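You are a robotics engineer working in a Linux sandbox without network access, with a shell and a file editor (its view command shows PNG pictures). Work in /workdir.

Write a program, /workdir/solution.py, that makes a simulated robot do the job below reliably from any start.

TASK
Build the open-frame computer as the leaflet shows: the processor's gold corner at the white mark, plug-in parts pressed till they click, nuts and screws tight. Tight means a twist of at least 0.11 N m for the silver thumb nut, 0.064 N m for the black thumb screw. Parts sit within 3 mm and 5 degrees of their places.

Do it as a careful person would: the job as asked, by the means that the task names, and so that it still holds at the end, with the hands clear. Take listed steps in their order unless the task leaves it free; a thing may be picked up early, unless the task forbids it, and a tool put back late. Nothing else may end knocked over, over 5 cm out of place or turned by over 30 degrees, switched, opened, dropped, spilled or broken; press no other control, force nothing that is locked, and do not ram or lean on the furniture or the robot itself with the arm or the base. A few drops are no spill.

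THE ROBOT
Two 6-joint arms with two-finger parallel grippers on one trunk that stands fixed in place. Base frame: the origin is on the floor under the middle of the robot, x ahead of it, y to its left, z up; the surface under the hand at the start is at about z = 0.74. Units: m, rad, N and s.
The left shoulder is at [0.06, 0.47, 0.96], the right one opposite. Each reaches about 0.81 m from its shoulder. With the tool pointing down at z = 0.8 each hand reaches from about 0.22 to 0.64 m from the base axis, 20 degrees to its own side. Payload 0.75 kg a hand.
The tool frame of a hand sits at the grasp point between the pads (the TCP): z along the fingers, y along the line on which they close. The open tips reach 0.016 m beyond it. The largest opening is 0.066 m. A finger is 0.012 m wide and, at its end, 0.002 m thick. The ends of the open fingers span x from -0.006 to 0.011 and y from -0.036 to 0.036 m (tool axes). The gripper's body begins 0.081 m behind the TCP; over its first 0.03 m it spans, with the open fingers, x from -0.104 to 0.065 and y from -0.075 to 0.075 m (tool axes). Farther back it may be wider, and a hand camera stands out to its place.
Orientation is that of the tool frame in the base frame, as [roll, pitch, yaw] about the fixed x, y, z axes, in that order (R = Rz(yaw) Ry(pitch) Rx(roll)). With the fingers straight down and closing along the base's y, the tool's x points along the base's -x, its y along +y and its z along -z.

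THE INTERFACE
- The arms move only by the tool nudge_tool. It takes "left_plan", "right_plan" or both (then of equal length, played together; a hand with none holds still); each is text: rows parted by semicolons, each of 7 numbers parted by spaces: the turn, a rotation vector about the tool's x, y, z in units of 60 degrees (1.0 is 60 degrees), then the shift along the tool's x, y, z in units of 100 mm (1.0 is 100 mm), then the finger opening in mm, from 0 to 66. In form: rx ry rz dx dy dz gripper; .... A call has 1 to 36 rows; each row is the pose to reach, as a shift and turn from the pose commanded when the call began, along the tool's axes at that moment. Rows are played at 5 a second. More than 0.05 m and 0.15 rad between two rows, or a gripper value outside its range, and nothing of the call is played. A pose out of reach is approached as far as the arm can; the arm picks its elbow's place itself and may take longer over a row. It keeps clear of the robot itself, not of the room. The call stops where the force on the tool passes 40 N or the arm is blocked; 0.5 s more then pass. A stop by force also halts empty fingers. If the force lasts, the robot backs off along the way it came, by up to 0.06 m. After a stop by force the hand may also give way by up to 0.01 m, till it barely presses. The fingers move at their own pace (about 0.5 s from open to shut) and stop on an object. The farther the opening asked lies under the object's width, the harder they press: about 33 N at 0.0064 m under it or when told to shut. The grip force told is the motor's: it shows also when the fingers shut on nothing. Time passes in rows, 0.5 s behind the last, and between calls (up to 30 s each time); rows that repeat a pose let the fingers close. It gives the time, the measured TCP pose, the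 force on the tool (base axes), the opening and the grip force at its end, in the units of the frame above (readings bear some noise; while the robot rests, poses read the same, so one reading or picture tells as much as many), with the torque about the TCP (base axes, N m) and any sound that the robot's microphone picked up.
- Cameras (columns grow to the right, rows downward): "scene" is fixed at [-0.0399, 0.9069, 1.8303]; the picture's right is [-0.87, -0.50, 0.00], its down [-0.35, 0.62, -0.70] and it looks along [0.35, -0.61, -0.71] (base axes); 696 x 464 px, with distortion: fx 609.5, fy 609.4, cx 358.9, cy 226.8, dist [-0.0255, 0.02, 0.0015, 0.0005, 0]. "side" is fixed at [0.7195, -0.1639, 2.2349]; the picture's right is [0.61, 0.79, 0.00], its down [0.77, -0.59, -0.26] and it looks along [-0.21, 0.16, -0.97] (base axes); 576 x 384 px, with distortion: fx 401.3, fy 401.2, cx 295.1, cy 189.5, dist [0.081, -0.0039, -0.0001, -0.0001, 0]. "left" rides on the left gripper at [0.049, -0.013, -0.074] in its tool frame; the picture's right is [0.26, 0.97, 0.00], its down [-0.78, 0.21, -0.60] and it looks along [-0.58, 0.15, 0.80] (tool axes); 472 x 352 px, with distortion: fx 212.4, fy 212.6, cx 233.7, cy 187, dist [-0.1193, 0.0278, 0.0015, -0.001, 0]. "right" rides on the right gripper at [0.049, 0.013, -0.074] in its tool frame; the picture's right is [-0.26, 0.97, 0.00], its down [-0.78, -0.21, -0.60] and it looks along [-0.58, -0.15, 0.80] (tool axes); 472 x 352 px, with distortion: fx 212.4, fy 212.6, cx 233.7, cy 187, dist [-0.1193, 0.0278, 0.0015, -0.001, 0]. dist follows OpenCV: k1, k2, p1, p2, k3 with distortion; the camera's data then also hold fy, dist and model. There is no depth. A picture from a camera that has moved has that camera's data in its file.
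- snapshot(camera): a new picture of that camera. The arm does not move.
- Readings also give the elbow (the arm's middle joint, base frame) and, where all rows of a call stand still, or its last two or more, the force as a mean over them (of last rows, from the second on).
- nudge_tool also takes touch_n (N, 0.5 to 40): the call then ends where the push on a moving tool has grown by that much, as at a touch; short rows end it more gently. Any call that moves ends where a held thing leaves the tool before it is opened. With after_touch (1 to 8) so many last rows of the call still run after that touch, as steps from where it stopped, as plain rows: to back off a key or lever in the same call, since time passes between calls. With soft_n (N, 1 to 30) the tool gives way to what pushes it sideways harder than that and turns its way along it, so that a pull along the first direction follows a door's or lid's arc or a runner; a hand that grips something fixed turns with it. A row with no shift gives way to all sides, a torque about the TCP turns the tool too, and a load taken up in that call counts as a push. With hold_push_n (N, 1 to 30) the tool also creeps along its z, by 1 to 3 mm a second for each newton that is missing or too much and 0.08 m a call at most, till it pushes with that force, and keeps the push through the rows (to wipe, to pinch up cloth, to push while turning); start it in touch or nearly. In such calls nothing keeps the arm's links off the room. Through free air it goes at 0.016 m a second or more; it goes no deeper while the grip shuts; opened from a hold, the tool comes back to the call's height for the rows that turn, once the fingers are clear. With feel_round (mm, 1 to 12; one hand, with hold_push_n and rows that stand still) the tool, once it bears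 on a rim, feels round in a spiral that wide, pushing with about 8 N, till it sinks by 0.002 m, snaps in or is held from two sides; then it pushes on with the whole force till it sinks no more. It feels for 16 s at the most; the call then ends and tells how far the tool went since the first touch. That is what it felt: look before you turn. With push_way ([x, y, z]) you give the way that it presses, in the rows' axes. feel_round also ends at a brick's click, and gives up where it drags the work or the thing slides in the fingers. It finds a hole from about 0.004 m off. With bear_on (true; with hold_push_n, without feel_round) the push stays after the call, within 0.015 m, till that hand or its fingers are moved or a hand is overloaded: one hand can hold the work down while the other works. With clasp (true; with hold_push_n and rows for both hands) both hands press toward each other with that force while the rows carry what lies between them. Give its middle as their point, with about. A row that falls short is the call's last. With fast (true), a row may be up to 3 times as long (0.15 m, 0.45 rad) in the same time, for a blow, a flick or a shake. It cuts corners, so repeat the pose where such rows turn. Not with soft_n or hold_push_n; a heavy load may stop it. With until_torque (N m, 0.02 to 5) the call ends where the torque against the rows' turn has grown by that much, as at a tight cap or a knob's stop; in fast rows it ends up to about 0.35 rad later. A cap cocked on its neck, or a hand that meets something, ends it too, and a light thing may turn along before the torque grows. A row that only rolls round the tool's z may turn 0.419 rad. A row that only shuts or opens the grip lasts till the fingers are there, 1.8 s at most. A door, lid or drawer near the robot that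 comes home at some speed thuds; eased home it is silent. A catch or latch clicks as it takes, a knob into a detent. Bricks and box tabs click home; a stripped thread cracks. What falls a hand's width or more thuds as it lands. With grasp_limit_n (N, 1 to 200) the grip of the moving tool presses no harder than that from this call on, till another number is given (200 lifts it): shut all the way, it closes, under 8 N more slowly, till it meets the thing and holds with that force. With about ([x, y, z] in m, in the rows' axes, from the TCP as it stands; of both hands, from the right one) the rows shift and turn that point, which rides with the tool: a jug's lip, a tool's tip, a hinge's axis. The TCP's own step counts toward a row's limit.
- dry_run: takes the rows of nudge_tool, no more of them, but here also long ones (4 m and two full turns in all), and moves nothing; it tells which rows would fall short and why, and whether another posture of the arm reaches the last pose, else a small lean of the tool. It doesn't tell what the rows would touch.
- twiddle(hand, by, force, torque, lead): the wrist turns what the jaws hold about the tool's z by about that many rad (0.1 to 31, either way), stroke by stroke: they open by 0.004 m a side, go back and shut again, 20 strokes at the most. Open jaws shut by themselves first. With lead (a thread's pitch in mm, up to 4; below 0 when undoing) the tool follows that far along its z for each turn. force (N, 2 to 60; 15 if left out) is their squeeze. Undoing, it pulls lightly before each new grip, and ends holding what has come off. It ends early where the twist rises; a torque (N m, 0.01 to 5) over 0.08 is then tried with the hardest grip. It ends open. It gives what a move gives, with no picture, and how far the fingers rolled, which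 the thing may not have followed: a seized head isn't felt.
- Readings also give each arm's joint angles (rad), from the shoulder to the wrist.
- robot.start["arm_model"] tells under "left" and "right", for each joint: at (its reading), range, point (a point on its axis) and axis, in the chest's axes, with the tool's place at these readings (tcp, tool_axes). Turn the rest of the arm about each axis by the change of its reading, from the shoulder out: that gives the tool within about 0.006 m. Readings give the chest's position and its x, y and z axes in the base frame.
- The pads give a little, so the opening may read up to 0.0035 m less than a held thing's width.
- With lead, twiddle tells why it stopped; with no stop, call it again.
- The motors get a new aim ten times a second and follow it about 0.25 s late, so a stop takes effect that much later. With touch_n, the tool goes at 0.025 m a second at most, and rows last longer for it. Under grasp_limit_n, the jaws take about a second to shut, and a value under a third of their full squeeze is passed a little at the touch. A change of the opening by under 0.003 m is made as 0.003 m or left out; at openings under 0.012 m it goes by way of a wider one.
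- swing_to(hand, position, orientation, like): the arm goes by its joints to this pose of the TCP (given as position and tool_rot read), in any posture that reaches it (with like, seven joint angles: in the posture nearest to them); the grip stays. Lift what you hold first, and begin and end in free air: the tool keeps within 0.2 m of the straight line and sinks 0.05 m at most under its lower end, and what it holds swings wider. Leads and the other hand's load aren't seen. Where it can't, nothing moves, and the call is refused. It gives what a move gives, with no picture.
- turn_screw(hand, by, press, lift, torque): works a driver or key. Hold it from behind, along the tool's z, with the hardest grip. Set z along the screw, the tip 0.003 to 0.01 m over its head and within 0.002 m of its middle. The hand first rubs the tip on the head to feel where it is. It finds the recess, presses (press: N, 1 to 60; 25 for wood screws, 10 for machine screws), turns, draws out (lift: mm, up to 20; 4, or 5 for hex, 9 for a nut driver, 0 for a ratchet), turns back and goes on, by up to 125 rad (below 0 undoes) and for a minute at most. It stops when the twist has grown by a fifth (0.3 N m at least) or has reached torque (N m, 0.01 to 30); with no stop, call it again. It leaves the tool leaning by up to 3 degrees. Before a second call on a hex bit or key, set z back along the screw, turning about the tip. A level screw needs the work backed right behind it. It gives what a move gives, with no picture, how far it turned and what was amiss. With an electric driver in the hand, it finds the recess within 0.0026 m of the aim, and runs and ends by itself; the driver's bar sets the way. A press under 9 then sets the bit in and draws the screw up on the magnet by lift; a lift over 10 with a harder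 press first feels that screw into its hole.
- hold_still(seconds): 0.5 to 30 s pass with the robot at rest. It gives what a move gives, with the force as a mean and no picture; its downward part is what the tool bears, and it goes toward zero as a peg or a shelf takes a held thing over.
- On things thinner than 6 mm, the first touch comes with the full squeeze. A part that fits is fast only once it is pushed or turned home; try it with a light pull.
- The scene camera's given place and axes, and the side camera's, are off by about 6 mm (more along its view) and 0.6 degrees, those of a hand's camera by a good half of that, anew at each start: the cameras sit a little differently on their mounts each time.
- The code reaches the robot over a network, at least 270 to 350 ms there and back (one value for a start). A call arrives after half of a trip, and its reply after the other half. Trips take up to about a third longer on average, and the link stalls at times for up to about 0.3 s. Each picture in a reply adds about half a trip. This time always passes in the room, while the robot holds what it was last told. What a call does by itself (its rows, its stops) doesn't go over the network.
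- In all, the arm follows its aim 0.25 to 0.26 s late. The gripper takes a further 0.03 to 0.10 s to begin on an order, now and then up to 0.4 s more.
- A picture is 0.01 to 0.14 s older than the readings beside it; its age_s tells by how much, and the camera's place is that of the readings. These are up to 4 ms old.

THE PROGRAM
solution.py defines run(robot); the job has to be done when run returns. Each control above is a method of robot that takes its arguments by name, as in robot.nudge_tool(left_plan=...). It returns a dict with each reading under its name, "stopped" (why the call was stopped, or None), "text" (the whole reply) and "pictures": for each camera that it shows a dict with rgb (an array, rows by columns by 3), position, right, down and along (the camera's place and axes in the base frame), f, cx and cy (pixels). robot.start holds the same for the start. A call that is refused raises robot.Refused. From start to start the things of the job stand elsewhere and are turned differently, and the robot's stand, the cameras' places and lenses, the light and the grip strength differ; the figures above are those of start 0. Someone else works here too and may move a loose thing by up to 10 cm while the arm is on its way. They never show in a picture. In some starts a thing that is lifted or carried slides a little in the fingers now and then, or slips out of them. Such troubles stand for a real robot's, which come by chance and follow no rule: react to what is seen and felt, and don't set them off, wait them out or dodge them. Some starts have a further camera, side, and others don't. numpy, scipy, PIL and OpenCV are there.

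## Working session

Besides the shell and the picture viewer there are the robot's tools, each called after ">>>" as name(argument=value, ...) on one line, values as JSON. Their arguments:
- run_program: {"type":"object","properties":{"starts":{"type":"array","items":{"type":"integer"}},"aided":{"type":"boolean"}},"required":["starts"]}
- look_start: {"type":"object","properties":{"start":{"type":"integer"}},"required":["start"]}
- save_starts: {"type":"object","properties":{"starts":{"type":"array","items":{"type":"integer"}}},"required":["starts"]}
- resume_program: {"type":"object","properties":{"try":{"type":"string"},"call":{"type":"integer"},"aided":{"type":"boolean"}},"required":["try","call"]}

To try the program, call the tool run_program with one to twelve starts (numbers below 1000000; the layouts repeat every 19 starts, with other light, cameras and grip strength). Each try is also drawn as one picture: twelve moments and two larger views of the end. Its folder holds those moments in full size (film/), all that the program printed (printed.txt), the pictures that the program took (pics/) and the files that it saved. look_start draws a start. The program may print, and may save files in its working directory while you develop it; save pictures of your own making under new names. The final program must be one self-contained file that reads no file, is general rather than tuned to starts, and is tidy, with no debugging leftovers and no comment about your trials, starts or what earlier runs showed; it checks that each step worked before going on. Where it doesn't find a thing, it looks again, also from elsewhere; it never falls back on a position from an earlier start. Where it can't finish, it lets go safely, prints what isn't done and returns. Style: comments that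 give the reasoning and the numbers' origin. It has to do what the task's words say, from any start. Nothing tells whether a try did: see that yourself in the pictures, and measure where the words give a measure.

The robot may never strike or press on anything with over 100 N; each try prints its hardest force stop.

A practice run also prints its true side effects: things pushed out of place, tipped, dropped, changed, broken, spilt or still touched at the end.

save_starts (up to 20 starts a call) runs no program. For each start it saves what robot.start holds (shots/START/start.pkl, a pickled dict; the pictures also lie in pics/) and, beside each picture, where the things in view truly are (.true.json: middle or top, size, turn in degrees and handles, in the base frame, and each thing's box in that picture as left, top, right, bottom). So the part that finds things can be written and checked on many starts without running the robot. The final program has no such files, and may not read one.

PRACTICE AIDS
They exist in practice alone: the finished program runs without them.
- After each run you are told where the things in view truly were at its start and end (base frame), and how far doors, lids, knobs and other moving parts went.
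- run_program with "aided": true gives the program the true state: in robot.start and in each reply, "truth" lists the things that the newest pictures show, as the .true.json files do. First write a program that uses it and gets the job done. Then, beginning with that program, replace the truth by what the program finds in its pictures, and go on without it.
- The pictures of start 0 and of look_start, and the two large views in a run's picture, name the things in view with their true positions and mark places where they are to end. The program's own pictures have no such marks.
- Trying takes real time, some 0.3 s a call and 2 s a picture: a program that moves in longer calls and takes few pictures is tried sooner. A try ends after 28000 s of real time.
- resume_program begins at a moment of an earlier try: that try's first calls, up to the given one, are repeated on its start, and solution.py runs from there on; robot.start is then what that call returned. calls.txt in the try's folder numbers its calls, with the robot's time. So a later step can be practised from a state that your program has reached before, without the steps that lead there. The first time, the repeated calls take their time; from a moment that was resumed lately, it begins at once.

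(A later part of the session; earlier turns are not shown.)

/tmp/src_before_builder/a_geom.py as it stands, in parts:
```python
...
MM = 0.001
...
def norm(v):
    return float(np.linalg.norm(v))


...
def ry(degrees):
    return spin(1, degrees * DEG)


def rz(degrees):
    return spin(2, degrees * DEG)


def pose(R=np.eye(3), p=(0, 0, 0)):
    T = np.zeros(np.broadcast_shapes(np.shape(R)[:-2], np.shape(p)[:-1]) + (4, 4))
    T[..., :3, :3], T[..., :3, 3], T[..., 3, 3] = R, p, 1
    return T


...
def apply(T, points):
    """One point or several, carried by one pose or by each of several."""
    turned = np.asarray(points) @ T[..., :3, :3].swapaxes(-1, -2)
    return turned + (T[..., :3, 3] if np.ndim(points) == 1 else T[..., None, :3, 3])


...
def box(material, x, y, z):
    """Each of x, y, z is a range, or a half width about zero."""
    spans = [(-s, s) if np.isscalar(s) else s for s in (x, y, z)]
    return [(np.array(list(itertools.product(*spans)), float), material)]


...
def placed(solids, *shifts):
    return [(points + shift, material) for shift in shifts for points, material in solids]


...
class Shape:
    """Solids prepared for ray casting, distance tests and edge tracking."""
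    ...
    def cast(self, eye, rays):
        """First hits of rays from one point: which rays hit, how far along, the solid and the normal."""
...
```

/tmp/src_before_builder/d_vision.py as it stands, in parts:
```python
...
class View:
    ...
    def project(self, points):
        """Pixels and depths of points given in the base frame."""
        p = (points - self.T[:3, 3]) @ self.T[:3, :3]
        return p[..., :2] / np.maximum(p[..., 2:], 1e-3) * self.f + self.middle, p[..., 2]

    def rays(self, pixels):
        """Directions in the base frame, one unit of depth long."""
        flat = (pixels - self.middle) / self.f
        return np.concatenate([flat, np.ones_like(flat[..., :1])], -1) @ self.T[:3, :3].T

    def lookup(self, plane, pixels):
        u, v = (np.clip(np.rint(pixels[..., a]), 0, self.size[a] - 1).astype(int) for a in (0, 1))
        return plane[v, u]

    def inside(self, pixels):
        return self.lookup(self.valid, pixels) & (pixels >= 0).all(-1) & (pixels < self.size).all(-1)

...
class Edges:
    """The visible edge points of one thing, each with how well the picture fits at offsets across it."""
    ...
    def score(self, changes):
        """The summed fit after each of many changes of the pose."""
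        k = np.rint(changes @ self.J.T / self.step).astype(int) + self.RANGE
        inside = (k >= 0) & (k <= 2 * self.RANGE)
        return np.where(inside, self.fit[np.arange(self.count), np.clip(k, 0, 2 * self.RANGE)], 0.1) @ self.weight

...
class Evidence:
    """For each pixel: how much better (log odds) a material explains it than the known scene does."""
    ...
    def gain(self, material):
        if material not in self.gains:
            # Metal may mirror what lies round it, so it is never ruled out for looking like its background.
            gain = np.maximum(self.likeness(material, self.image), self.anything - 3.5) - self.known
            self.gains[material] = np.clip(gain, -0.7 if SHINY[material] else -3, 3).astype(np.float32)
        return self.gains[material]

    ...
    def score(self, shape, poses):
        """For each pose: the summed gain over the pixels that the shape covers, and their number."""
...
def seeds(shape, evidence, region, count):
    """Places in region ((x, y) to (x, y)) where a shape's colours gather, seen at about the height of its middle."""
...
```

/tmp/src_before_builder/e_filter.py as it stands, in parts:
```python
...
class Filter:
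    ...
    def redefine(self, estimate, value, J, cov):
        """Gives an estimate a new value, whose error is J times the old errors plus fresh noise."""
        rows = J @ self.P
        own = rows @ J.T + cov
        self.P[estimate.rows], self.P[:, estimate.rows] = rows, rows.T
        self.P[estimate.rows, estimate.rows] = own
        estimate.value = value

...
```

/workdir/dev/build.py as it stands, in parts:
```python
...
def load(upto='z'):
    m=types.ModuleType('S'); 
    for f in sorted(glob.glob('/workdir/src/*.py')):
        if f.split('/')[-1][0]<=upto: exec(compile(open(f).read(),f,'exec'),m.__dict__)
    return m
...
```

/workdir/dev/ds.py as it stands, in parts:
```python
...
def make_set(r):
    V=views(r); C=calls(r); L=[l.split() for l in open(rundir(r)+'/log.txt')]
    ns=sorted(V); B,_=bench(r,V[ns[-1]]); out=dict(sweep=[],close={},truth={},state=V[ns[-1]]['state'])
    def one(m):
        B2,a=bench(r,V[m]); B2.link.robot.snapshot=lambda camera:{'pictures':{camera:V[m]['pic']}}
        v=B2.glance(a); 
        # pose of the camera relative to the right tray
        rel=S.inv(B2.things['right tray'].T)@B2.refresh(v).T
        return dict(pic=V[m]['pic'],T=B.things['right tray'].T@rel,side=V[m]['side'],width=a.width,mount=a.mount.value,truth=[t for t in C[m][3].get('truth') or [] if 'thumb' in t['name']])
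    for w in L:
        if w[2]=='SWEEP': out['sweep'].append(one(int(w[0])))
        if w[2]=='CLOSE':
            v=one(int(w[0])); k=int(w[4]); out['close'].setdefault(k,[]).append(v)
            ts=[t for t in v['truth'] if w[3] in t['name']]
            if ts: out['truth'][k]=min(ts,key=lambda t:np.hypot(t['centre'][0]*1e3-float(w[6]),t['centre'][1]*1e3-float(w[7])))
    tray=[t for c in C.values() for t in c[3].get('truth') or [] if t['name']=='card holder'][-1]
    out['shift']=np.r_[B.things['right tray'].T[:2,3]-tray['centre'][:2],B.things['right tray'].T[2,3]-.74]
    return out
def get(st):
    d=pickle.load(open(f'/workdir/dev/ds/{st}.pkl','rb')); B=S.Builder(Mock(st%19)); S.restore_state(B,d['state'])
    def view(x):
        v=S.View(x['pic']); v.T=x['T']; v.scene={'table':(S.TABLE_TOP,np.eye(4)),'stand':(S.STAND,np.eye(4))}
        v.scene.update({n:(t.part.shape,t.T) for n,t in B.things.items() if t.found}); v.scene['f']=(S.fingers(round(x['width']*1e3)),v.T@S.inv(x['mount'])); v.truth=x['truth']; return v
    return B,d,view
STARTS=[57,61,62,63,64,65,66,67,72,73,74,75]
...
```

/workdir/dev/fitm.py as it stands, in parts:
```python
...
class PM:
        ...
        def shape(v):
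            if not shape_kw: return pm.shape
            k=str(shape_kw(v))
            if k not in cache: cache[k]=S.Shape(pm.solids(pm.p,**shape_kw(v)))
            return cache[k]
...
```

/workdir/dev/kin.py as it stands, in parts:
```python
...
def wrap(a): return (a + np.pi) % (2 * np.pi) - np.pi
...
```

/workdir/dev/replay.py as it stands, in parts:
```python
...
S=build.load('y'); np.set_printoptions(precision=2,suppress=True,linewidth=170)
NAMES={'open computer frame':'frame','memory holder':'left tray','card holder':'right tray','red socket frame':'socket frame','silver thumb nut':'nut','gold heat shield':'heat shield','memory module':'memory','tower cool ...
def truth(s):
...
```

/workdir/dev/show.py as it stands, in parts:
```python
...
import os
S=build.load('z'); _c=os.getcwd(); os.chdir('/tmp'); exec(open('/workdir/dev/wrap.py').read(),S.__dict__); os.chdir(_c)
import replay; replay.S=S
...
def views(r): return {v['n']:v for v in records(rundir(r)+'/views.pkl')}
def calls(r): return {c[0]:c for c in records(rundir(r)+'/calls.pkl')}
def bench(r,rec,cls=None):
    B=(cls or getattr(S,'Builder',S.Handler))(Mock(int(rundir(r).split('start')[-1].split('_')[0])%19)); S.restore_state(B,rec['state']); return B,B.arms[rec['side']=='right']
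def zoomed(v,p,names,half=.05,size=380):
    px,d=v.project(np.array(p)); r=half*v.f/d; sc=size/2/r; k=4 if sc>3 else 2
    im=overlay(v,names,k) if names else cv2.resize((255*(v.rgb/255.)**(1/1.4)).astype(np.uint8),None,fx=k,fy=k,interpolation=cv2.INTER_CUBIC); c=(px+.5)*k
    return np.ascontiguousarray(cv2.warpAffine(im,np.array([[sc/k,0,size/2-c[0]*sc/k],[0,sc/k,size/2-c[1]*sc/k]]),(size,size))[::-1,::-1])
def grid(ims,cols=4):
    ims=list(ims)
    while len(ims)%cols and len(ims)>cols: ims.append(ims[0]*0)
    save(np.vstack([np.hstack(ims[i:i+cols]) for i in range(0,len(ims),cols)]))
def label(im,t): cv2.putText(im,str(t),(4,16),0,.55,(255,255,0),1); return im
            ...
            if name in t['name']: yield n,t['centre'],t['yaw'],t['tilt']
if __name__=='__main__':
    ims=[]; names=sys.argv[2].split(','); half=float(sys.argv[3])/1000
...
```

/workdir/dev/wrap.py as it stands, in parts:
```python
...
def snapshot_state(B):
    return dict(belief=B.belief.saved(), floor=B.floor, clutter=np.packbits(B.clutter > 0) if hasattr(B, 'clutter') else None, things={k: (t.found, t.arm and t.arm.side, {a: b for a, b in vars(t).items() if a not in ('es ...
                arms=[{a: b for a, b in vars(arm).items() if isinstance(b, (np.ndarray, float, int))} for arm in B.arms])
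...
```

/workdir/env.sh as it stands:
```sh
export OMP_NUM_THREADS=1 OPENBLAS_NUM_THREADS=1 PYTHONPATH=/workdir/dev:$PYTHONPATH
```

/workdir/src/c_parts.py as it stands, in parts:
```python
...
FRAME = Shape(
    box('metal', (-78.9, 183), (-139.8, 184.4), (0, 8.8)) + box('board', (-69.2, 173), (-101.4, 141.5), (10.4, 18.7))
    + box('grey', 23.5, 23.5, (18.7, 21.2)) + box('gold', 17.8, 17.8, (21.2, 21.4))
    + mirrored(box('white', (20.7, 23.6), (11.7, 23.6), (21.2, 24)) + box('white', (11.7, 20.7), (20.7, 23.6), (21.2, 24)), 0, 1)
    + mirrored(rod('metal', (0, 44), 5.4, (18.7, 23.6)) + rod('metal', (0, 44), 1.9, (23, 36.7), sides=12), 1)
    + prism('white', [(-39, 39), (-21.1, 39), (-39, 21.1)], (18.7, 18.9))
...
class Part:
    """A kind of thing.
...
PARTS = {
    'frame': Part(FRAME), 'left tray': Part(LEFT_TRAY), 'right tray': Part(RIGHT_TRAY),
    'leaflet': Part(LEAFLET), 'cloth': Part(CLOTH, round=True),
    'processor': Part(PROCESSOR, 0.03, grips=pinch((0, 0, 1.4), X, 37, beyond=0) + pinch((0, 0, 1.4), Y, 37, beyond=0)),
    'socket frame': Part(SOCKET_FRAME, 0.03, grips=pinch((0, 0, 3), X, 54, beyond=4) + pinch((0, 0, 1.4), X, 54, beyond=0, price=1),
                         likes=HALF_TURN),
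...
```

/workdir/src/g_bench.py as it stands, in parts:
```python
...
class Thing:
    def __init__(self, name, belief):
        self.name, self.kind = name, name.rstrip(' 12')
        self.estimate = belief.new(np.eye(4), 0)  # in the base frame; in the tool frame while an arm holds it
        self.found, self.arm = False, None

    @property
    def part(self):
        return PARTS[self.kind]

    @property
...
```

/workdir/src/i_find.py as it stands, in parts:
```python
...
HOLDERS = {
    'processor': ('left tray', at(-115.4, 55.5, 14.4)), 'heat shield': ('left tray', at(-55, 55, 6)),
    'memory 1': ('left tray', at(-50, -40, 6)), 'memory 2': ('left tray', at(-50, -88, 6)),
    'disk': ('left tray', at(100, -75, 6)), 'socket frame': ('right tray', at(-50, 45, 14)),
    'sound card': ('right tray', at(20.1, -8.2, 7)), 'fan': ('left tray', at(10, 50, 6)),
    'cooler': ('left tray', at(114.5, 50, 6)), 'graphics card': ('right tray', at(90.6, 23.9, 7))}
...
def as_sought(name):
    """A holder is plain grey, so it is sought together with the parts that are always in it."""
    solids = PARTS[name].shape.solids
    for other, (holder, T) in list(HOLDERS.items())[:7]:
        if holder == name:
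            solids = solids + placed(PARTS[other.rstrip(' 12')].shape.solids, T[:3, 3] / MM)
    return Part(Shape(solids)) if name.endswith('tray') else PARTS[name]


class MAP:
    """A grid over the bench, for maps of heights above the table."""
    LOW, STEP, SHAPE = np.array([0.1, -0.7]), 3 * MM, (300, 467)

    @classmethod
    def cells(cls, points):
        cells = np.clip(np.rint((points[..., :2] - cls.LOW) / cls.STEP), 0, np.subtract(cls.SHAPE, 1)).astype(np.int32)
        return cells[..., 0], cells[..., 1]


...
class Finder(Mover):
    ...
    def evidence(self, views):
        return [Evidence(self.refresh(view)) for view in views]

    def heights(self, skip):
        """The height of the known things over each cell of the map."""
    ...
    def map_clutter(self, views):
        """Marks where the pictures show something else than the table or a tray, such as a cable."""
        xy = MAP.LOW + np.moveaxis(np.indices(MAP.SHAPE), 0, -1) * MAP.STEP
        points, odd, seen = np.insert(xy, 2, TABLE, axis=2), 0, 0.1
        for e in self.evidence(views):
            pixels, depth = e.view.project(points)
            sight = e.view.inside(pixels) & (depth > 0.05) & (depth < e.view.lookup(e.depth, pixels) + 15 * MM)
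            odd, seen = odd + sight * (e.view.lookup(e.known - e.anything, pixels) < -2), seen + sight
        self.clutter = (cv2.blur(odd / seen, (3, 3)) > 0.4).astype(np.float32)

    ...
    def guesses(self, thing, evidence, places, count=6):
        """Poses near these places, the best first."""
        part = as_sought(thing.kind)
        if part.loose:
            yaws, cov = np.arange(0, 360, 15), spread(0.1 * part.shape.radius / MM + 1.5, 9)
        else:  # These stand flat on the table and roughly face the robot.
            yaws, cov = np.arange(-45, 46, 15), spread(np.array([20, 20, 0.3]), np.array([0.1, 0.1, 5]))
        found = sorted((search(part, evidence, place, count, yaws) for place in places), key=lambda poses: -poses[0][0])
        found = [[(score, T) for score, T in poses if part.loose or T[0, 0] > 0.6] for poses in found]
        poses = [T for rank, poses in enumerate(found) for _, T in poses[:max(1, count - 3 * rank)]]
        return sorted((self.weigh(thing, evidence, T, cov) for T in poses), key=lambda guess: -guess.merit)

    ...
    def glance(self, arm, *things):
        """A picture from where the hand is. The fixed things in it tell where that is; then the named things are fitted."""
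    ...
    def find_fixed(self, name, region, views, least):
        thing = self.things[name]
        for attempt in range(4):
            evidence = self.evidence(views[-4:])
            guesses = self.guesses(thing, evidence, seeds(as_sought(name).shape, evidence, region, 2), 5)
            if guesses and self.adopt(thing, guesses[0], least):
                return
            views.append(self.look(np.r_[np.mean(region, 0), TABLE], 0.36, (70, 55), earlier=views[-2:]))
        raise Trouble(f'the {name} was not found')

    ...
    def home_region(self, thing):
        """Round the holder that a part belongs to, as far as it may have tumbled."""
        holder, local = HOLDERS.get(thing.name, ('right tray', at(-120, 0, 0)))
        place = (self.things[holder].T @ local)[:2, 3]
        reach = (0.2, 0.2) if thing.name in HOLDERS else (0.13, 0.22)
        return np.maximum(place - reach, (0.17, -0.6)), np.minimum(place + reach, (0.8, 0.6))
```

View /tmp/a.png

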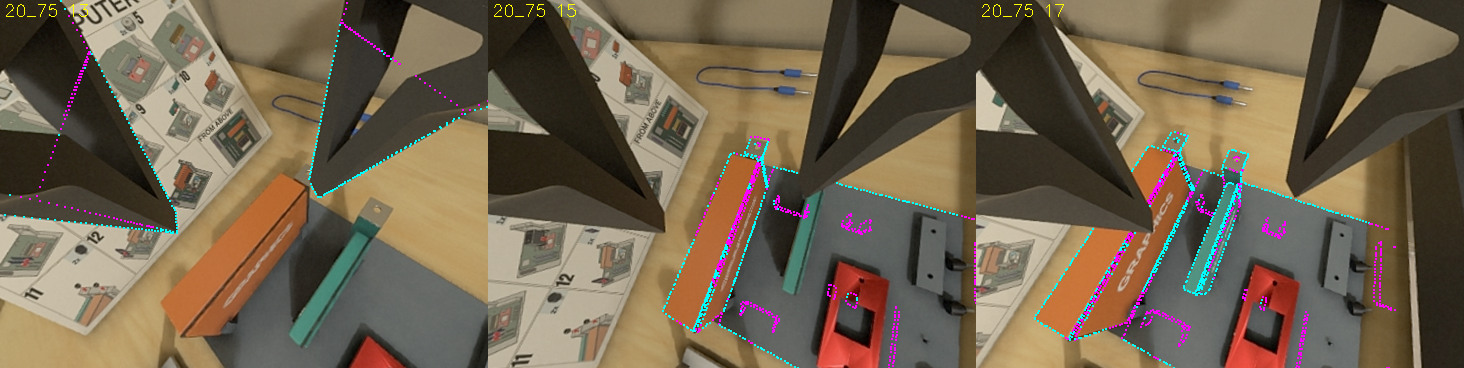

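```bash
cd /workdir; . ./env.sh; python3 - <<'E'
s=open('src/i_find.py').read()
a=s.index('    """A holder is plain grey'); b=s.index('class MAP')
s=s[:a]+'''    """A tray is plain grey and may be half covered, so it is sought by the coloured parts that stand in it."""
    if not name.endswith('tray'):
        return PARTS[name]
    solids = box('mat', 5, 5, (0, 6))
    for other, (holder, T) in list(HOLDERS.items())[:7]:
        if holder == name:
            solids = solids + placed(PARTS[other.rstrip(' 12')].shape.solids, T[:3, 3] / MM)
    return Part(Shape(solids))


'''+s[b:]
open('src/i_find.py','w').write(s)
E
cat > dev/s3.py <<'E'
from show import *
def replay_views(r,ns):
    V=views(r); B,arm=bench(r,V[ns[-1]]); vs=[]
    for m in ns:
        B2,a2=bench(r,V[m]); a=B.arms[V[m]['side']=='right']
        for x,y in zip(B.arms,B2.arms): x.q,x.width=y.q,y.width
        B.belief.redefine(a.rest,a2.rest.value*0,a.rest.J*0,S.REST)
        B.link.robot.snapshot=lambda camera:{'pictures':{camera:V[m]['pic']}}
        vs.append(B.glance(a))
    return B,vs
if __name__=='__main__':
  for r in sys.argv[1].split(','):
    V=views(r); C=calls(r)
    for side,nm in(('left','memory holder'),('right','card holder')):
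        ns=[n for n in sorted(V) if V[n]['side']==side and n>0][:3]; B,vs=replay_views(r,ns); name=side+' tray'
        tr=[t for c in C.values() for t in c[3].get('truth') or [] if t['name']==nm][0]['centre']
        beside=S.apply(B.things['frame'].T,S.FRAME.centre)[:2]+[0,.31 if side=='left' else -.31]; ev=B.evidence(vs); t=time.time()
        g=B.guesses(B.things[name],ev,S.seeds(S.as_sought(name).shape,ev,(beside-.15,beside+.15),2),5)
        print(r,side,' '.join('%.2f(%.0f)'%(x.merit,np.linalg.norm(x.T[:2,3]-tr[:2])*1e3) for x in g),'%.0fs'%(time.time()-t),end=' | ')
    print()
E
python3 dev/s3.py 20_57,20_61,20_62,20_63,20_64,20_65,20_66 > /tmp/o1 & python3 dev/s3.py 20_67,20_72,20_73,20_74,20_75,18_11,18_2; wait; cat /tmp/o1
```

```text
20_67 left 0.62(2) 0.62(5) 0.14(67) 0.12(46) 2s | 20_67 right 0.41(25) 0.40(25) 0.40(25) 0.12(21) 0.10(26) 2s | 
20_72 left 0.61(7) 0.61(4) 0.61(6) 0.17(53) 0.14(92) 3s | 20_72 right 0.58(3) 0.58(3) 0.58(3) 0.14(21) 0.13(27) 2s | 
20_73 left 0.66(5) 0.66(10) 0.66(4) 0.20(23) 0.17(43) 3s | 20_73 right 0.65(4) 0.65(5) 0.65(5) 0.54(8) 0.14(26) 2s | 
20_74 left 0.53(16) 0.43(11) 0.42(23) 0.42(32) 0.16(74) 3s | 20_74 right 0.49(20) 0.47(19) 0.11(27) 0.10(29) 2s | 
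20_75 left 0.54(3) 0.54(5) 0.54(11) 0.39(62) 0.16(79) 3s | 20_75 right 0.43(17) 0.42(17) 0.34(6) 0.10(40) 2s | 
18_11 left 0.66(6) 0.38(76) 0.38(53) 0.16(46) 0.13(68) 3s | 18_11 right 0.52(2) 0.39(27) 0.39(27) 0.38(28) 0.09(26) 2s | 
18_2 left 0.69(9) 0.69(12) 0.57(10) 0.17(66) 0.09(88) 3s | 18_2 right 0.69(14) 0.69(14) 0.69(14) 0.48(16) 0.12(57) 2s | 
20_57 left 0.68(10) 0.68(11) 0.68(8) 0.67(8) 0.33(224) 0.11(85) 3s | 20_57 right 0.66(6) 0.66(5) 0.66(5) 0.14(28) 0.14(36) 2s | 
20_61 left 0.60(12) 0.60(8) 0.60(17) 0.11(84) 2s | 20_61 right 0.68(3) 0.68(3) 0.32(4) 0.14(17) 0.11(19) 2s | 
20_62 left 0.62(1) 0.62(5) 0.30(213) 0.29(214) 0.07(69) 3s | 20_62 right 0.70(3) 0.70(3) 0.70(3) 0.10(51) 1s | 
20_63 left 0.67(11) 0.66(11) 0.66(13) 0.16(52) 2s | 20_63 right 0.62(8) 0.61(8) 0.51(8) 0.13(34) 0.10(14) 2s | 
20_64 left 0.62(6) 0.62(9) 0.27(215) 0.13(47) 0.10(76) 3s | 20_64 right 0.68(1) 0.68(2) 0.68(2) 0.11(26) 0.11(20) 2s | 
20_65 left 0.67(9) 0.67(8) 0.66(15) 0.15(35) 0.13(65) 3s | 20_65 right 0.63(3) 0.63(4) 0.63(3) 0.31(2) 0.15(21) 2s | 
20_66 left 0.66(6) 0.66(4) 0.65(10) 0.35(68) 2s | 20_66 right 0.64(5) 0.63(5) 0.49(8) 0.13(29) 0.11(27) 2s | 
```

```bash
cd /workdir; . ./env.sh; python3 - <<'E'
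s=open('src/g_bench.py').read()
s=s.replace('''        self.found, self.arm = False, None

    @property
    def part(self):
        return PARTS[self.kind]
''','''        self.part, self.found, self.arm = PARTS[self.kind], False, None
''')
open('src/g_bench.py','w').write(s)
s=open('dev/wrap.py').read(); s=s.replace("('estimate', 'arm', 'found')","('estimate', 'arm', 'found', 'part', 'base')"); open('dev/wrap.py','w').write(s)
s=open('src/i_find.py').read()
s=s.replace("    solids = box('mat', 5, 5, (0, 6))\n","    solids = PARTS[name].shape.solids[int(__import__('os').environ['V']):] + box('mat', 5, 5, (0, 6))\n")
s=s.replace("        part = as_sought(thing.kind)\n        if part.loose:","        part = thing.part\n        if part.loose:")
open('src/i_find.py','w').write(s)
s=open('dev/s3.py').read(); s=s.replace("        g=B.guesses","        B.things[name].part=S.as_sought(name); g=B.guesses"); open('dev/s3.py','w').write(s)
E
V=0 python3 dev/s3.py 20_67,20_74,20_75,18_11,18_2,20_61,20_57 > /tmp/o1 & V=1 python3 dev/s3.py 20_67,20_74,20_75,18_11,18_2,20_61,20_57; wait; cat /tmp/o1
```

```text
20_67 left 0.34(2) 0.34(5) 0.30(10) 0.11(61) 3s | 20_67 right 0.39(1) 0.39(1) 0.29(3) 0.11(54) 2s | 
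20_74 left 0.44(15) 0.29(28) 0.16(39) 0.14(114) 0.12(72) 4s | 20_74 right 0.37(5) 0.14(30) 0.13(20) 0.09(33) 2s | 
20_75 left 0.46(5) 0.38(10) 0.25(31) 0.25(51) 0.21(60) 3s | 20_75 right 0.40(6) 0.30(6) 0.28(5) 0.11(43) 2s | 
18_11 left 0.38(6) 0.22(37) 0.11(94) 0.10(148) 3s | 18_11 right 0.39(3) 0.39(3) 0.29(2) 0.11(40) 2s | 
18_2 left 0.41(8) 0.37(11) 0.36(14) 0.14(59) 3s | 18_2 right 0.43(13) 0.25(16) 0.24(12) 0.15(40) 2s | 
20_61 left 0.34(12) 0.34(6) 0.12(45) 0.08(86) 3s | 20_61 right 0.43(4) 0.32(3) 0.27(18) 2s | 
20_57 left 0.38(8) 0.38(8) 0.34(7) 0.23(10) 0.10(126) 0.10(72) 0.09(102) 5s | 20_57 right 0.45(5) 0.16(35) 0.12(38) 0.11(8) 2s | 
20_67 left 0.57(5) 0.48(3) 0.46(10) 0.31(43) 3s | 20_67 right 0.60(0) 0.60(1) 0.60(0) 0.60(1) 0.11(7) 3s | 
20_74 left 0.60(14) 0.60(18) 0.33(61) 0.15(95) 3s | 20_74 right 0.53(6) 0.53(5) 0.53(6) 0.13(62) 0.13(10) 3s | 
20_75 left 0.63(4) 0.63(4) 0.32(34) 0.24(119) 3s | 20_75 right 0.55(6) 0.55(6) 0.40(7) 0.23(54) 0.13(28) 3s | 
18_11 left 0.62(6) 0.60(11) 0.54(12) 0.20(99) 0.14(37) 3s | 18_11 right 0.57(2) 0.57(3) 0.57(3) 0.11(1) 0.11(17) 3s | 
18_2 left 0.66(8) 0.66(11) 0.56(13) 0.27(80) 3s | 18_2 right 0.68(13) 0.68(14) 0.68(14) 0.15(38) 0.15(30) 3s | 
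20_61 left 0.59(12) 0.59(17) 0.54(7) 0.21(86) 0.14(32) 4s | 20_61 right 0.67(4) 0.67(4) 0.50(3) 0.14(24) 0.14(14) 4s | 
20_57 left 0.60(8) 0.60(8) 0.60(11) 0.16(46) 0.15(46) 4s | 20_57 right 0.67(5) 0.67(5) 0.66(5) 0.16(13) 0.14(23) 4s | 
```

```bash
cd /workdir; . ./env.sh; python3 - <<'E'
s=open('src/i_find.py').read()
s=s.replace("    solids = PARTS[name].shape.solids[int(__import__('os').environ['V']):] + box('mat', 5, 5, (0, 6))\n","    solids = PARTS[name].shape.solids\n")
s=s.replace("so it is sought by the coloured parts that stand in it","so it is sought together with the parts that stand in it")
s=s.replace('''            guesses = self.guesses(thing, evidence, seeds(as_sought(name).shape, evidence, region, 2), 5)
''','''            thing.part = as_sought(name)
            guesses = self.guesses(thing, evidence, seeds(thing.part.shape, evidence, region, 2), 5)
            thing.part = PARTS[name]
''')
open('src/i_find.py','w').write(s)
E
cat > /tmp/e.py <<'E'
from ds import *
ims=[]
for st,k in ((74,0),(61,0),(57,1),(62,1)):
    B,d,view=get(st); t=d['truth'][k]; c=np.array(t['centre'])+(d['shift'] if st!=74 else 0); print(t)
    for x in d['close'][k]: ims.append(label(zoomed(view(x),c,[],.02,200),f'{st}'))
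grid(ims,8)
E
python3 /tmp/e.py
```

```text
{'name': 'silver thumb nut', 'centre': [0.204, -0.239, 0.748], 'size': [0.018, 0.017, 0.014], 'yaw': 55.0, 'tilt': 18, 'foot_top_z': [0.738, 0.759]}
{'name': 'silver thumb nut', 'centre': [0.253, -0.286, 0.748], 'size': [0.018, 0.017, 0.014], 'yaw': -5.0, 'tilt': 14, 'foot_top_z': [0.739, 0.758]}
{'name': 'silver thumb nut', 'centre': [0.289, -0.178, 0.749], 'size': [0.018, 0.017, 0.014], 'yaw': -22.0, 'tilt': 48, 'foot_top_z': [0.735, 0.762]}
{'name': 'silver thumb nut', 'centre': [0.281, -0.28, 0.749], 'size': [0.018, 0.017, 0.014], 'yaw': 4.0, 'tilt': 90, 'foot_top_z': [0.737, 0.76]}
```

View /tmp/a.png

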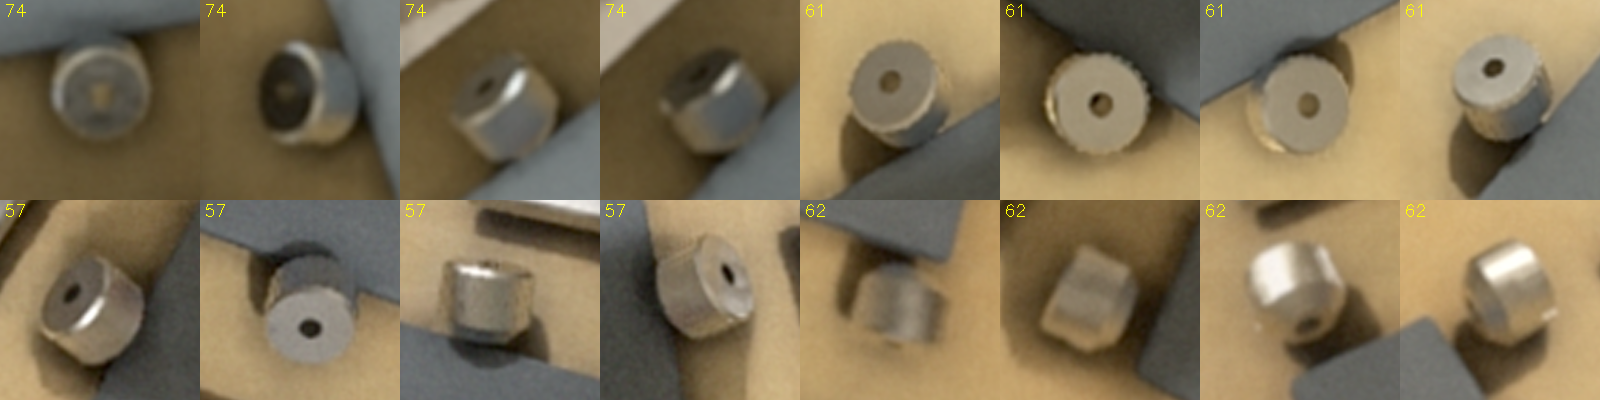

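```bash
cd /workdir; . ./env.sh; cat > dev/s4.py <<'E'
from ds import *
from scipy.ndimage import grey_dilation
MM=S.MM; M=S.MATERIAL
TILTS={'nut':((0,1),(180,1),(16,6),(47,18),(90,30)),'screw':((0,1),(180,1),(90,30))}
BODY={'nut':8*MM*S.Z,'screw':17*MM*S.Z}
N=11
g=np.stack(np.meshgrid(*[np.arange(-N,N+1.)]*2),-1)
def feats(e,kind,c):
    v=e.view; c0=v.project(c)[0].round(); Q=np.stack(np.meshgrid(*[np.arange(-28-N,29+N)]*2),-1)+c0
    I=v.lookup(v.image,Q); L=I[...,0].copy(); k=lambda n:cv2.getStructuringElement(cv2.MORPH_ELLIPSE,(n,n))
    hole=np.minimum(cv2.morphologyEx(L,cv2.MORPH_BLACKHAT,k(11)),.7)-.2
    ridge=np.minimum(cv2.morphologyEx(L,cv2.MORPH_TOPHAT,k(11)),.8)
    return dict(c0=c0,metal=v.lookup(e.gain(M['metal']),Q),black=v.lookup(e.gain(M['black']),Q),hole=hole,ridge=ridge,L=L)
def maps(e,F,kind,name,sh,T,c):
    v=e.view; v.scene[name]=(sh,T); ed=S.Edges(v,name,T,.7); px,d=v.project(c); del v.scene[name]
    if ed.count<8: return np.zeros((5,2*N+1,2*N+1),np.float32)
    ed.weight=np.maximum(ed.weight,.7); CH=np.c_[g.reshape(-1,2)*d/v.f@v.T[:3,:2].T,np.zeros((g.size//2,3))]
    E=(ed.score(CH)/(ed.weight.sum()+5)).reshape(g.shape[:2])
    P=np.stack(np.meshgrid(*[np.arange(-28,29.)]*2),-1)+F['c0']
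    depth,thing,mat,nor=v.cast(P,{name:(sh,T)}); ray=v.rays(P); ray/=np.linalg.norm(ray,axis=-1,keepdims=True)
    seen=depth<v.lookup(e.depth,P)+.012; z=(ray-2*(ray*nor).sum(-1,keepdims=True)*nor)[...,2]; a=(d/v.f/MM)**2*seen
    up=np.float32((mat==M['metal'])*(1+z)/2*a); dark=np.float32((mat==M['black'])*a); met=np.float32((mat==M['metal'])*a)
    cc=lambda f,t:cv2.matchTemplate(F[f].astype(np.float32),t,cv2.TM_CCORR)
    return np.float32([E,cc('metal',up if kind=='nut' else met),cc('black',dark),cc('hole',dark),cc('ridge',met)])
def table(B,ev,kind,c):
    th=B.things[kind+' 1']; sh=th.part.shape; F=[feats(e,kind,c) for e in ev]; out=[]
    H=cv2.morphologyEx(B.heights(th),cv2.MORPH_OPEN,np.ones((4,4),np.uint8),anchor=(-1,-1)) if 0 else cv2.medianBlur(B.heights(th),5)
    xy=np.stack(np.meshgrid(*[np.arange(-7,7.1,.7)]*2),-1).reshape(-1,2)*MM+c[:2]; cells=S.MAP.cells(xy)
    sup=np.r_[cv2.erode(H,np.ones((3,3)))[cells],cv2.dilate(H,np.ones((3,3)))[cells]]; xy=np.r_[xy,xy]
    pts=sh.points-BODY[kind]; thick=np.linalg.norm(pts[:,:2],axis=1)>3*MM
    for t,n in TILTS[kind]:
        for a in np.arange(n)*360/n:
            R=S.rz(a)@S.ry(t); z=pts@R[2]; P=np.c_[xy,S.TABLE+np.maximum(sup-z[thick].min(),-z.min())]
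            m=np.array([maps(e,f,kind,th.name,sh,S.pose(R,c-R@BODY[kind]),c) for e,f in zip(ev,F)])
            uv=np.array([e.view.project(P)[0]-e.view.project(c)[0]+N for e in ev],np.float32)
            out.append((t,a,R,P.astype(np.float32),m,uv))
    return out,[e.view.f/e.view.project(c)[1]*MM for e in ev]
def rank(tab,w,tol=1.5):
    out,sc=tab; res=[]
    for t,a,R,P,m,uv in out:
        tot=0
        for mv,p,s in zip(m,uv,sc):
            f=np.tensordot(np.float32(w),mv,1); r=np.arange(-4,5)/s
            f=grey_dilation(f,structure=-(r[:,None]**2+r**2)/tol**2*.03,mode='nearest')
            tot=tot+cv2.remap(f.astype(np.float32),p[None],None,cv2.INTER_LINEAR,borderMode=cv2.BORDER_CONSTANT,borderValue=0)[0]
        k=tot.argmax(); res.append((tot[k]/len(m),t,a,R,P[k]))
    return sorted(res,key=lambda r:-r[0])
W={'nut':(1,.2/200,0,.25/7,0),'screw':(1,.2/70,.2/350,0,.0)}
if __name__=='__main__':
    kind=sys.argv[1]; D={}
    for st in STARTS:
        if st in(67,74,75): continue
        B,d,view=get(st)
        for k,t in d['truth'].items():
            if kind not in t['name']: continue
            ev=[S.Evidence(view(x)) for x in d['close'][k]]; c=np.array(t['centre'])+d['shift']
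            if kind=='screw': c=np.r_[S.seeds(B.things['screw 1'].part.shape,ev,(c[:2]-.009,c[:2]+.009),1)[0],c[2]]
            t0=time.time(); tab=table(B,ev,kind,c); r=rank(tab,W[kind]); c=r[0][4].astype(float); tab=table(B,ev,kind,c); D[st,k]=(tab,t,d['shift'])
    pickle.dump(D,open(f'/tmp/tab_{kind}.pkl','wb')); print(time.time()-t0)
E
(time python3 dev/s4.py nut) 2>&1 | head -3 & python3 dev/s4.py screw; wait; cat > dev/s5.py <<'E'
from s4 import *
kind=sys.argv[1]; D=pickle.load(open(f'/tmp/tab_{kind}.pkl','rb')); ims=[]
for (st,k),(tab,t,sh) in D.items():
    r=rank(tab,W[kind]); b=r[0]; riv=[x for x in r if x[3][:,2]@b[3][:,2]<.8][0]
    T=S.pose(b[3],b[4]-b[3]@BODY[kind]); err=S.apply(T,S.PARTS[kind].shape.centre)-sh-t['centre']
    print(st,k,t['tilt'],'%.2f %d %d | %.2f %d %d'%(*b[:3],*riv[:3]),np.round(err*1e3,1))
    B,d,view=get(st)
    for x in d['close'][k][:2]:
        v=view(x); im=zoomed(v,b[4],[],.02,150); c,dd=v.project(b[4].astype(float)); sc=150/2/(.02*v.f/dd)
        p=[tuple((75-(v.project(S.apply(T,S.Z*z*MM))[0]-c)*sc).astype(int).tolist()) for z in (0,14 if kind=='nut' else 23)]
        cv2.line(im,*p,(0,255,0),1); cv2.circle(im,p[0],2,(255,0,0),-1); ims.append(label(im,f'{st} {k}'))
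grid(ims,10)
E
python3 dev/s5.py screw
```

```text
2.7981350421905518
5.662334442138672

real	1m41.525s
57 2 90 0.57 90 12 | 0.40 180 0 [ 2.3 -4.5  0. ]
57 3 90 0.44 90 324 | 0.35 180 0 [ 0.4 -1.6  0. ]
61 2 90 0.42 90 60 | 0.35 180 0 [-1.8  1.5 -0.1]
61 3 90 0.49 180 0 | 0.48 90 228 [-6.2 -1.7  4.5]
62 2 90 0.56 90 60 | 0.50 180 0 [ 1.4 -1.5 -0.1]
62 3 90 0.33 180 0 | 0.32 90 96 [-1.   5.5  5.2]
63 2 90 0.63 90 0 | 0.41 90 180 [-1.   1.1 -0. ]
63 3 90 0.54 90 192 | 0.37 180 0 [-0.3  1.2 -0. ]
64 2 90 0.62 90 96 | 0.53 180 0 [-0.4 -0.6 -0.1]
64 3 90 0.70 90 144 | 0.47 180 0 [ 0.5 -0.5 -0.1]
65 2 90 0.45 90 36 | 0.36 180 0 [-0.3 -1.5 -0.2]
65 3 90 0.49 90 312 | 0.46 180 0 [-0.2 -1.5 -0.2]
66 2 90 0.79 90 108 | 0.44 180 0 [-0.  -1.3 -0.2]
66 3 90 0.50 90 324 | 0.42 180 0 [-0.2 -0.9 -0.2]
72 2 90 0.59 90 0 | 0.35 180 0 [-1.3  0.3 -0.1]
72 3 90 0.50 180 0 | 0.49 90 84 [0.3 5.5 5.1]
73 2 90 0.47 90 0 | 0.32 180 0 [ 0.8 -1.3 -0.1]
73 3 90 0.36 90 324 | 0.29 180 0 [-1.  -0.9 -0.1]
```

View /tmp/a.png

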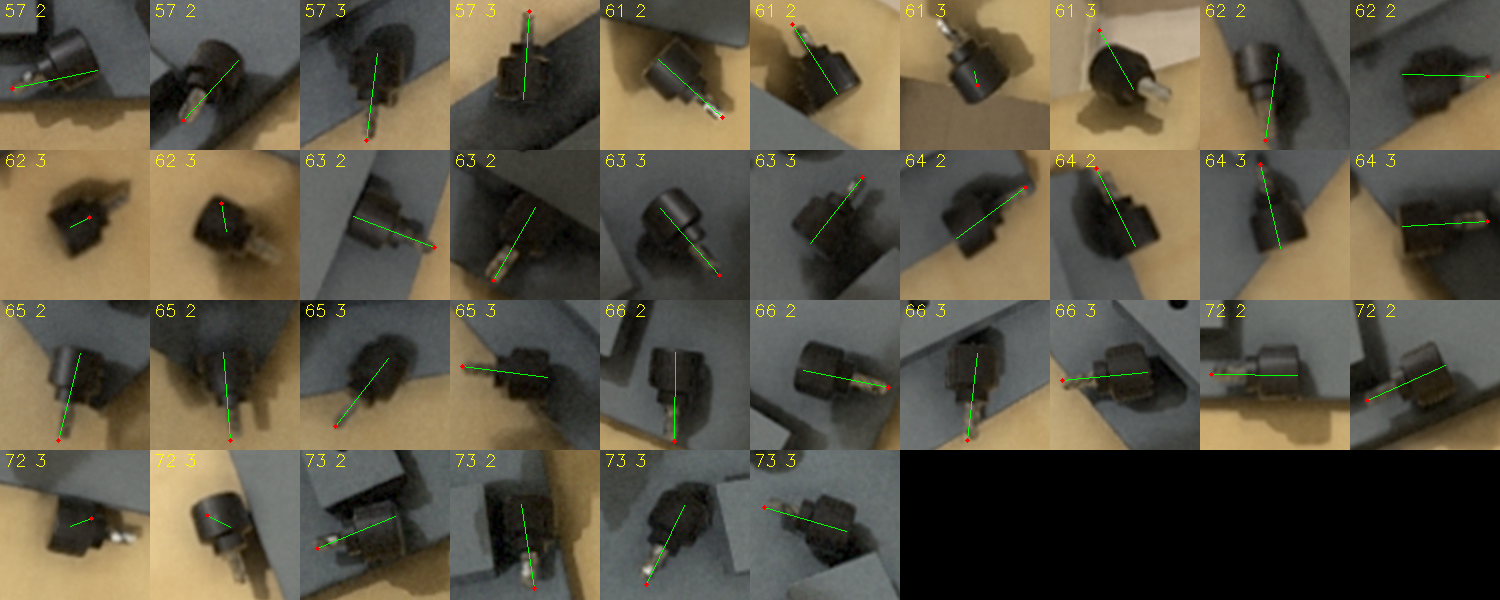

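```bash
cd /workdir; . ./env.sh; cat > dev/s6.py <<'E'
from s4 import *
kind=sys.argv[1]; D=pickle.load(open(f'/tmp/tab_{kind}.pkl','rb'))
known={(57,1):100,(62,1):96,(64,0):181,(65,1):181,(66,1):184}
if kind=='screw': ws=[(1,a/70,b/350,0,c/10) for a,b,c in((.2,.2,0),(0,.2,0),(0,0,0),(0,.1,.2),(0,.1,.5),(.1,.1,.5),(0,.2,.8),(.2,.1,.8),(.1,0,.5))]
else: ws=[(1,a/200,0,b/7,0) for a,b in((0,0),(0,.25),(.2,.25),(.2,.5),(.4,.25),(.4,.5),(.8,.5))]
tru={}
for key,(tab,t,sh) in D.items():
    if kind=='screw': tru[key]=[x for x in rank(tab,W[kind]) if x[1]==90][0][3][:,2]
    else: tru[key]=S.rz(known.get(key,0))@S.ry(t['tilt'] if t['tilt']>20 else 0)@S.Z
print(' '*28,' '.join('%3d'%t['tilt'] for tab,t,sh in D.values()))
for w in ws:
    A=[];Bm=[];E=[];Sx=[]
    for key,(tab,t,sh) in D.items():
        r=rank(tab,w); good=[x for x in r if x[3][:,2]@tru[key]>.93][0]; Sx.append(good[0])
        A.append(good[0]-max(x[0] for x in r if x[3][:,2]@tru[key]<.8 and (kind=='nut' or x[1]==90))); Bm.append(good[0]-max(x[0] for x in r if (x[1]!=90 if kind=='screw' else x[3][:,2]@tru[key]<-.6)))
        E.append(np.linalg.norm((good[4]+good[3]@(S.PARTS[kind].shape.centre-BODY[kind])-sh-t['centre'])[:2]))
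    print('%-22s'%np.round(np.array(w[1:])*([70,350,0,10] if kind=='screw' else [200,0,7,0]),2),'axis ',' '.join('%3.0f'%(100*m) for m in A),'err %.1f'%(1e3*np.mean(E))); print(' '*22,'other',' '.join('%3.0f'%(100*m) for m in Bm),'min score %.2f'%min(Sx))
E
python3 dev/s6.py nut > /tmp/o1 & python3 dev/s6.py screw; wait; cat /tmp/o1
```

```text
                              90  90  90  90  90  90  90  90  90  90  90  90  90  90  90  90  90  90
[0.2 0.2 0.  0. ]      axis   21  10  14   7   7  10  21  19  19  28  12  10  42  16  28   9  16   8 err 1.6
                       other  17   9   7  -0   6  -1  22  17   9  23   9   4  35   8  23  -1  15   7 min score 0.32
[0.  0.2 0.  0. ]      axis    1   5   9   9  -0  11   8   5  13  11  10   2  16   0  11   6   1  -3 err 1.7
                       other   3   7  12  11   2  12  11   8  11   9  11   8  16   4  10  10   5   3 min score 0.31
[0. 0. 0. 0.]          axis    2   5   9   8   2  10   6   5  15  11  11   2  16  -1  11   6   1  -2 err 1.4
                       other   4   7  11   8   3  10  11   7  12   8  10   5  15   3  11   9   3   1 min score 0.22
[0.  0.1 0.  0.2]      axis    9   6  22  23  -2  19  28  17  24  28  10   3  31   6  26  14  17   9 err 1.9
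                       other  19   4  17  19   4  10  32  29  14  27   8  -1  30   4  22   9  15   5 min score 0.40
[0.  0.1 0.  0.5]      axis   17   8  25  24 -13  24  34  23  29  41   5  20  54  14  34  26  21  25 err 2.6
                       other  42  12  26  31  -6   7  46  52  14  42   4  -1  48   5  36  12  27  16 min score 0.55
[0.1 0.1 0.  0.5]      axis   27  11  18  26 -12  18  36  29  28  48   5  23  61  21  39  21  27  26 err 2.6
                       other  50  15  21  25  -4   0  50  54  12  48  -1  -2  54   8  43   4  31  17 min score 0.54
[0.  0.2 0.  0.8]      axis   26  13  32  31 -22  29  42  32  34  59   2  27  73  24  51  33  37  41 err 2.5
                       other  59  19  36  46 -11   5  64  79  15  60   2  -5  61   9  55  14  45  26 min score 0.75
[0.2 0.1 0.  0.8]      axis   44  15   8  26 -20  10  43  37  30  69   5  27  76  27  56  25  39  38 err 2.9
                       other  75  28  22  31  -7 -12  67  79  10  67  -3  -6  71  14  69   7  49  28 min score 0.66
[0.1 0.  0.  0.5]      axis   26   7   7  17 -13  12  31  23  26  44   4  19  52  14  34  15  18  20 err 3.2
                       other  51  18  18  23  -5  -2  44  49  12  44   1   0  54   8  44   5  28  18 min score 0.52
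                               0  48  14   0   0  90   0   0  90   0   0  90   0  90   0   0   0   0
[0. 0. 0. 0.]          axis   11   8   5   9  10   7  12  11   8   8  13   7  10   6  11   6  10  15 err 1.4
                       other  11  18  10  12  10   8  12  13   8  10  13   7  10   7  11   8  10  15 min score 0.33
[0.   0.   0.25 0.  ]  axis   19  24  14  18  13  11  18  17  12  14  17  13  17  11  17  13  15  20 err 1.4
                       other  19  24  14  18  13  11  18  17  12  14  17  13  17  12  17  13  15  20 min score 0.36
[0.2  0.   0.25 0.  ]  axis   36  10  24  37  36  12  38  37  18  38  37  15  37  15  39  29  34  33 err 1.4
                       other  36  24  24  37  36  12  38  37  18  38  37  21  37  15  39  29  34  33 min score 0.58
[0.2 0.  0.5 0. ]      axis   42  15  24  38  36  16  41  36  18  40  38  23  40  17  41  31  36  34 err 1.4
                       other  42  21  24  38  36  16  41  36  18  40  38  23  40  17  41  31  36  34 min score 0.60
[0.4  0.   0.25 0.  ]  axis   54  -5  36  56  58  13  58  57  19  62  57   7  57  15  60  46  53  46 err 1.5
                       other  54  24  36  56  58  13  58  57  22  62  57  27  57  18  60  46  53  46 min score 0.76
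[0.4 0.  0.5 0. ]      axis   60   6  35  57  60  17  61  56  21  64  58  18  63  20  63  50  56  48 err 1.5
                       other  60  20  35  57  60  17  61  56  21  64  58  30  63  21  63  50  56  48 min score 0.78
[0.8 0.  0.5 0. ]      axis   96 -25  69  96 105  18 100  96  25 113  98   2 104  19 106  85  94  75 err 1.5
                       other  96  18  69  96 105  18 100  96  28 113  98  41 104  25 106  85  94  75 min score 1.15
```

```bash
cd /workdir; . ./env.sh; cat > dev/s7.py <<'E'
from ds import *
MM=S.MM; M=S.MATERIAL
def blur(a,s): return cv2.GaussianBlur(a.astype(np.float32),(0,0),s)
def oddities(B,ev,region,kind,count,P):
    step=1.5*MM; xy=np.stack(np.meshgrid(*(np.arange(a,b,step) for a,b in zip(*region))),-1)
    H=cv2.medianBlur(B.heights(None),5)[S.MAP.cells(xy)]; heat=0; n=P['n0']
    for e in ev:
        v=e.view; px,d=v.project(np.dstack([xy,S.TABLE+H])); px=px.astype(np.float32)
        I=cv2.remap(e.image,px,None,cv2.INTER_LINEAR); sight=v.inside(px)&(d>.04)&(d<v.lookup(e.depth,px)+5*MM)
        odd=np.zeros(H.shape,np.float32); ok=np.zeros(H.shape,bool)
        for lo,hi in((-2,2),(4,8),(15,19)):
            m=cv2.erode(((H>lo*MM)&(H<hi*MM)&sight).astype(np.uint8),np.ones((3,3)))>0; w=m*1.
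            for _ in range(2):
                diff=I-blur(I*w[...,None],P['s'])/(blur(w,P['s'])[...,None]+1e-6); w=m*np.exp(-(diff**2).sum(-1)/.1)
            if kind=='screw': o=np.clip(-diff[...,0]-.15,0,P['c'])
            else: o=np.clip(np.maximum(diff[...,0],0)+P['h']*np.linalg.norm(diff[...,1:],axis=-1)+P['k']*np.minimum(diff[...,0],0)-.08,0,P['c'])
            odd[m]=o[m]; ok|=m
        r=3 if kind=='screw' else 3.7
        h=blur(odd,r)/np.maximum(blur(ok,r),.5)-P['dog']*blur(odd,3*r)/np.maximum(blur(ok,3*r),.3)
        eye=v.T[:3,3]; sh=(xy-eye[:2])*(7*MM/(eye[2]-S.TABLE))/step; idx=(np.dstack(np.meshgrid(np.arange(H.shape[1]),np.arange(H.shape[0])))+sh).astype(np.float32)
        wt=cv2.remap(np.minimum(blur(ok,r)*2,1),idx,None,cv2.INTER_LINEAR); heat=heat+cv2.remap(h,idx,None,cv2.INTER_LINEAR)*wt; n=n+wt
    heat=(heat/n).astype(np.float32); pk=heat>=cv2.dilate(heat,np.ones((11,11))); o=np.argsort(-heat[pk])[:count]
    return xy[pk][o],heat[pk][o]
if __name__=='__main__':
  data=[]
  for st in STARTS:
    if st in(67,74,75): continue
    B,d,view=get(st); vs=[view(x) for x in d['sweep'][:3]]; data.append((B,d,vs,[S.Evidence(v) for v in vs]))
  P0=dict(s=10,c=.4,h=1.5,k=0,dog=.7,n0=.5)
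  for ch in({},{'s':6},{'s':16},{'c':.25},{'c':.7},{'h':.7},{'h':3},{'k':.3},{'dog':0},{'dog':1},{'n0':1.5}):
    out={'nut':[],'screw':[]}; E={'nut':[],'screw':[]}
    for B,d,vs,ev in data:
      for kind in out:
        sd,h=oddities(B,ev,B.home_region(B.things[kind+' 1']),kind,30,{**P0,**ch})
        for t in sorted({tuple(t['centre']) for v in vs for t in v.truth if kind in t['name']}):
            e=np.linalg.norm(sd-(np.array(t)+d['shift'])[:2],axis=1); out[kind].append(e.argmin() if e.min()<.012 else 99); E[kind].append(e.min())
    print(ch,*[' '.join(map(str,o))+' (%.0f) |'%(1e3*np.median(E[k])) for k,o in out.items()])
E
python3 dev/s7.py
```

```text
{} 5 0 0 5 4 1 1 0 0 2 2 0 6 0 3 5 0 4 (3) | 0 2 2 0 0 1 1 0 0 1 0 1 0 1 0 1 1 0 (6) |
{'s': 6} 9 0 0 5 5 0 1 0 0 1 3 0 5 0 2 1 1 2 (4) | 1 5 1 0 0 1 1 0 0 1 1 0 1 0 0 1 99 0 (6) |
{'s': 16} 2 1 0 7 4 2 1 0 2 5 2 0 8 0 5 6 0 6 (3) | 0 2 2 0 1 0 1 0 0 1 0 1 0 1 0 1 1 0 (6) |
{'c': 0.25} 4 0 0 6 4 2 2 0 1 7 1 0 8 0 4 5 0 8 (3) | 0 2 2 0 1 0 1 0 0 1 0 1 0 1 0 1 1 0 (6) |
{'c': 0.7} 7 0 0 4 6 1 1 0 0 1 1 0 3 1 3 1 1 3 (4) | 0 5 1 0 0 1 1 0 0 1 1 0 0 1 0 1 2 0 (6) |
{'h': 0.7} 10 0 0 4 8 1 1 0 1 0 2 0 4 1 3 2 2 3 (5) | 0 2 2 0 0 1 1 0 0 1 0 1 0 1 0 1 1 0 (6) |
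{'h': 3} 3 1 0 5 5 0 2 0 1 7 1 0 10 0 6 5 3 99 (2) | 0 2 2 0 0 1 1 0 0 1 0 1 0 1 0 1 1 0 (6) |
{'k': 0.3} 9 0 0 3 4 1 1 0 1 2 2 0 6 0 2 3 1 5 (5) | 0 2 2 0 0 1 1 0 0 1 0 1 0 1 0 1 1 0 (6) |
{'dog': 0} 8 2 1 6 5 3 1 0 1 3 3 0 5 1 3 5 2 6 (4) | 0 3 1 0 0 1 4 0 0 2 0 2 1 0 0 1 1 0 (6) |
{'dog': 1} 5 0 0 3 3 1 1 0 0 1 2 0 6 0 1 5 0 4 (3) | 0 2 2 0 1 0 0 1 0 1 0 1 0 1 0 1 99 0 (6) |
{'n0': 1.5} 7 0 0 5 6 0 1 0 0 3 2 0 6 0 5 4 0 4 (3) | 0 2 2 0 0 1 0 1 0 1 0 1 0 1 0 1 1 0 (6) |
```

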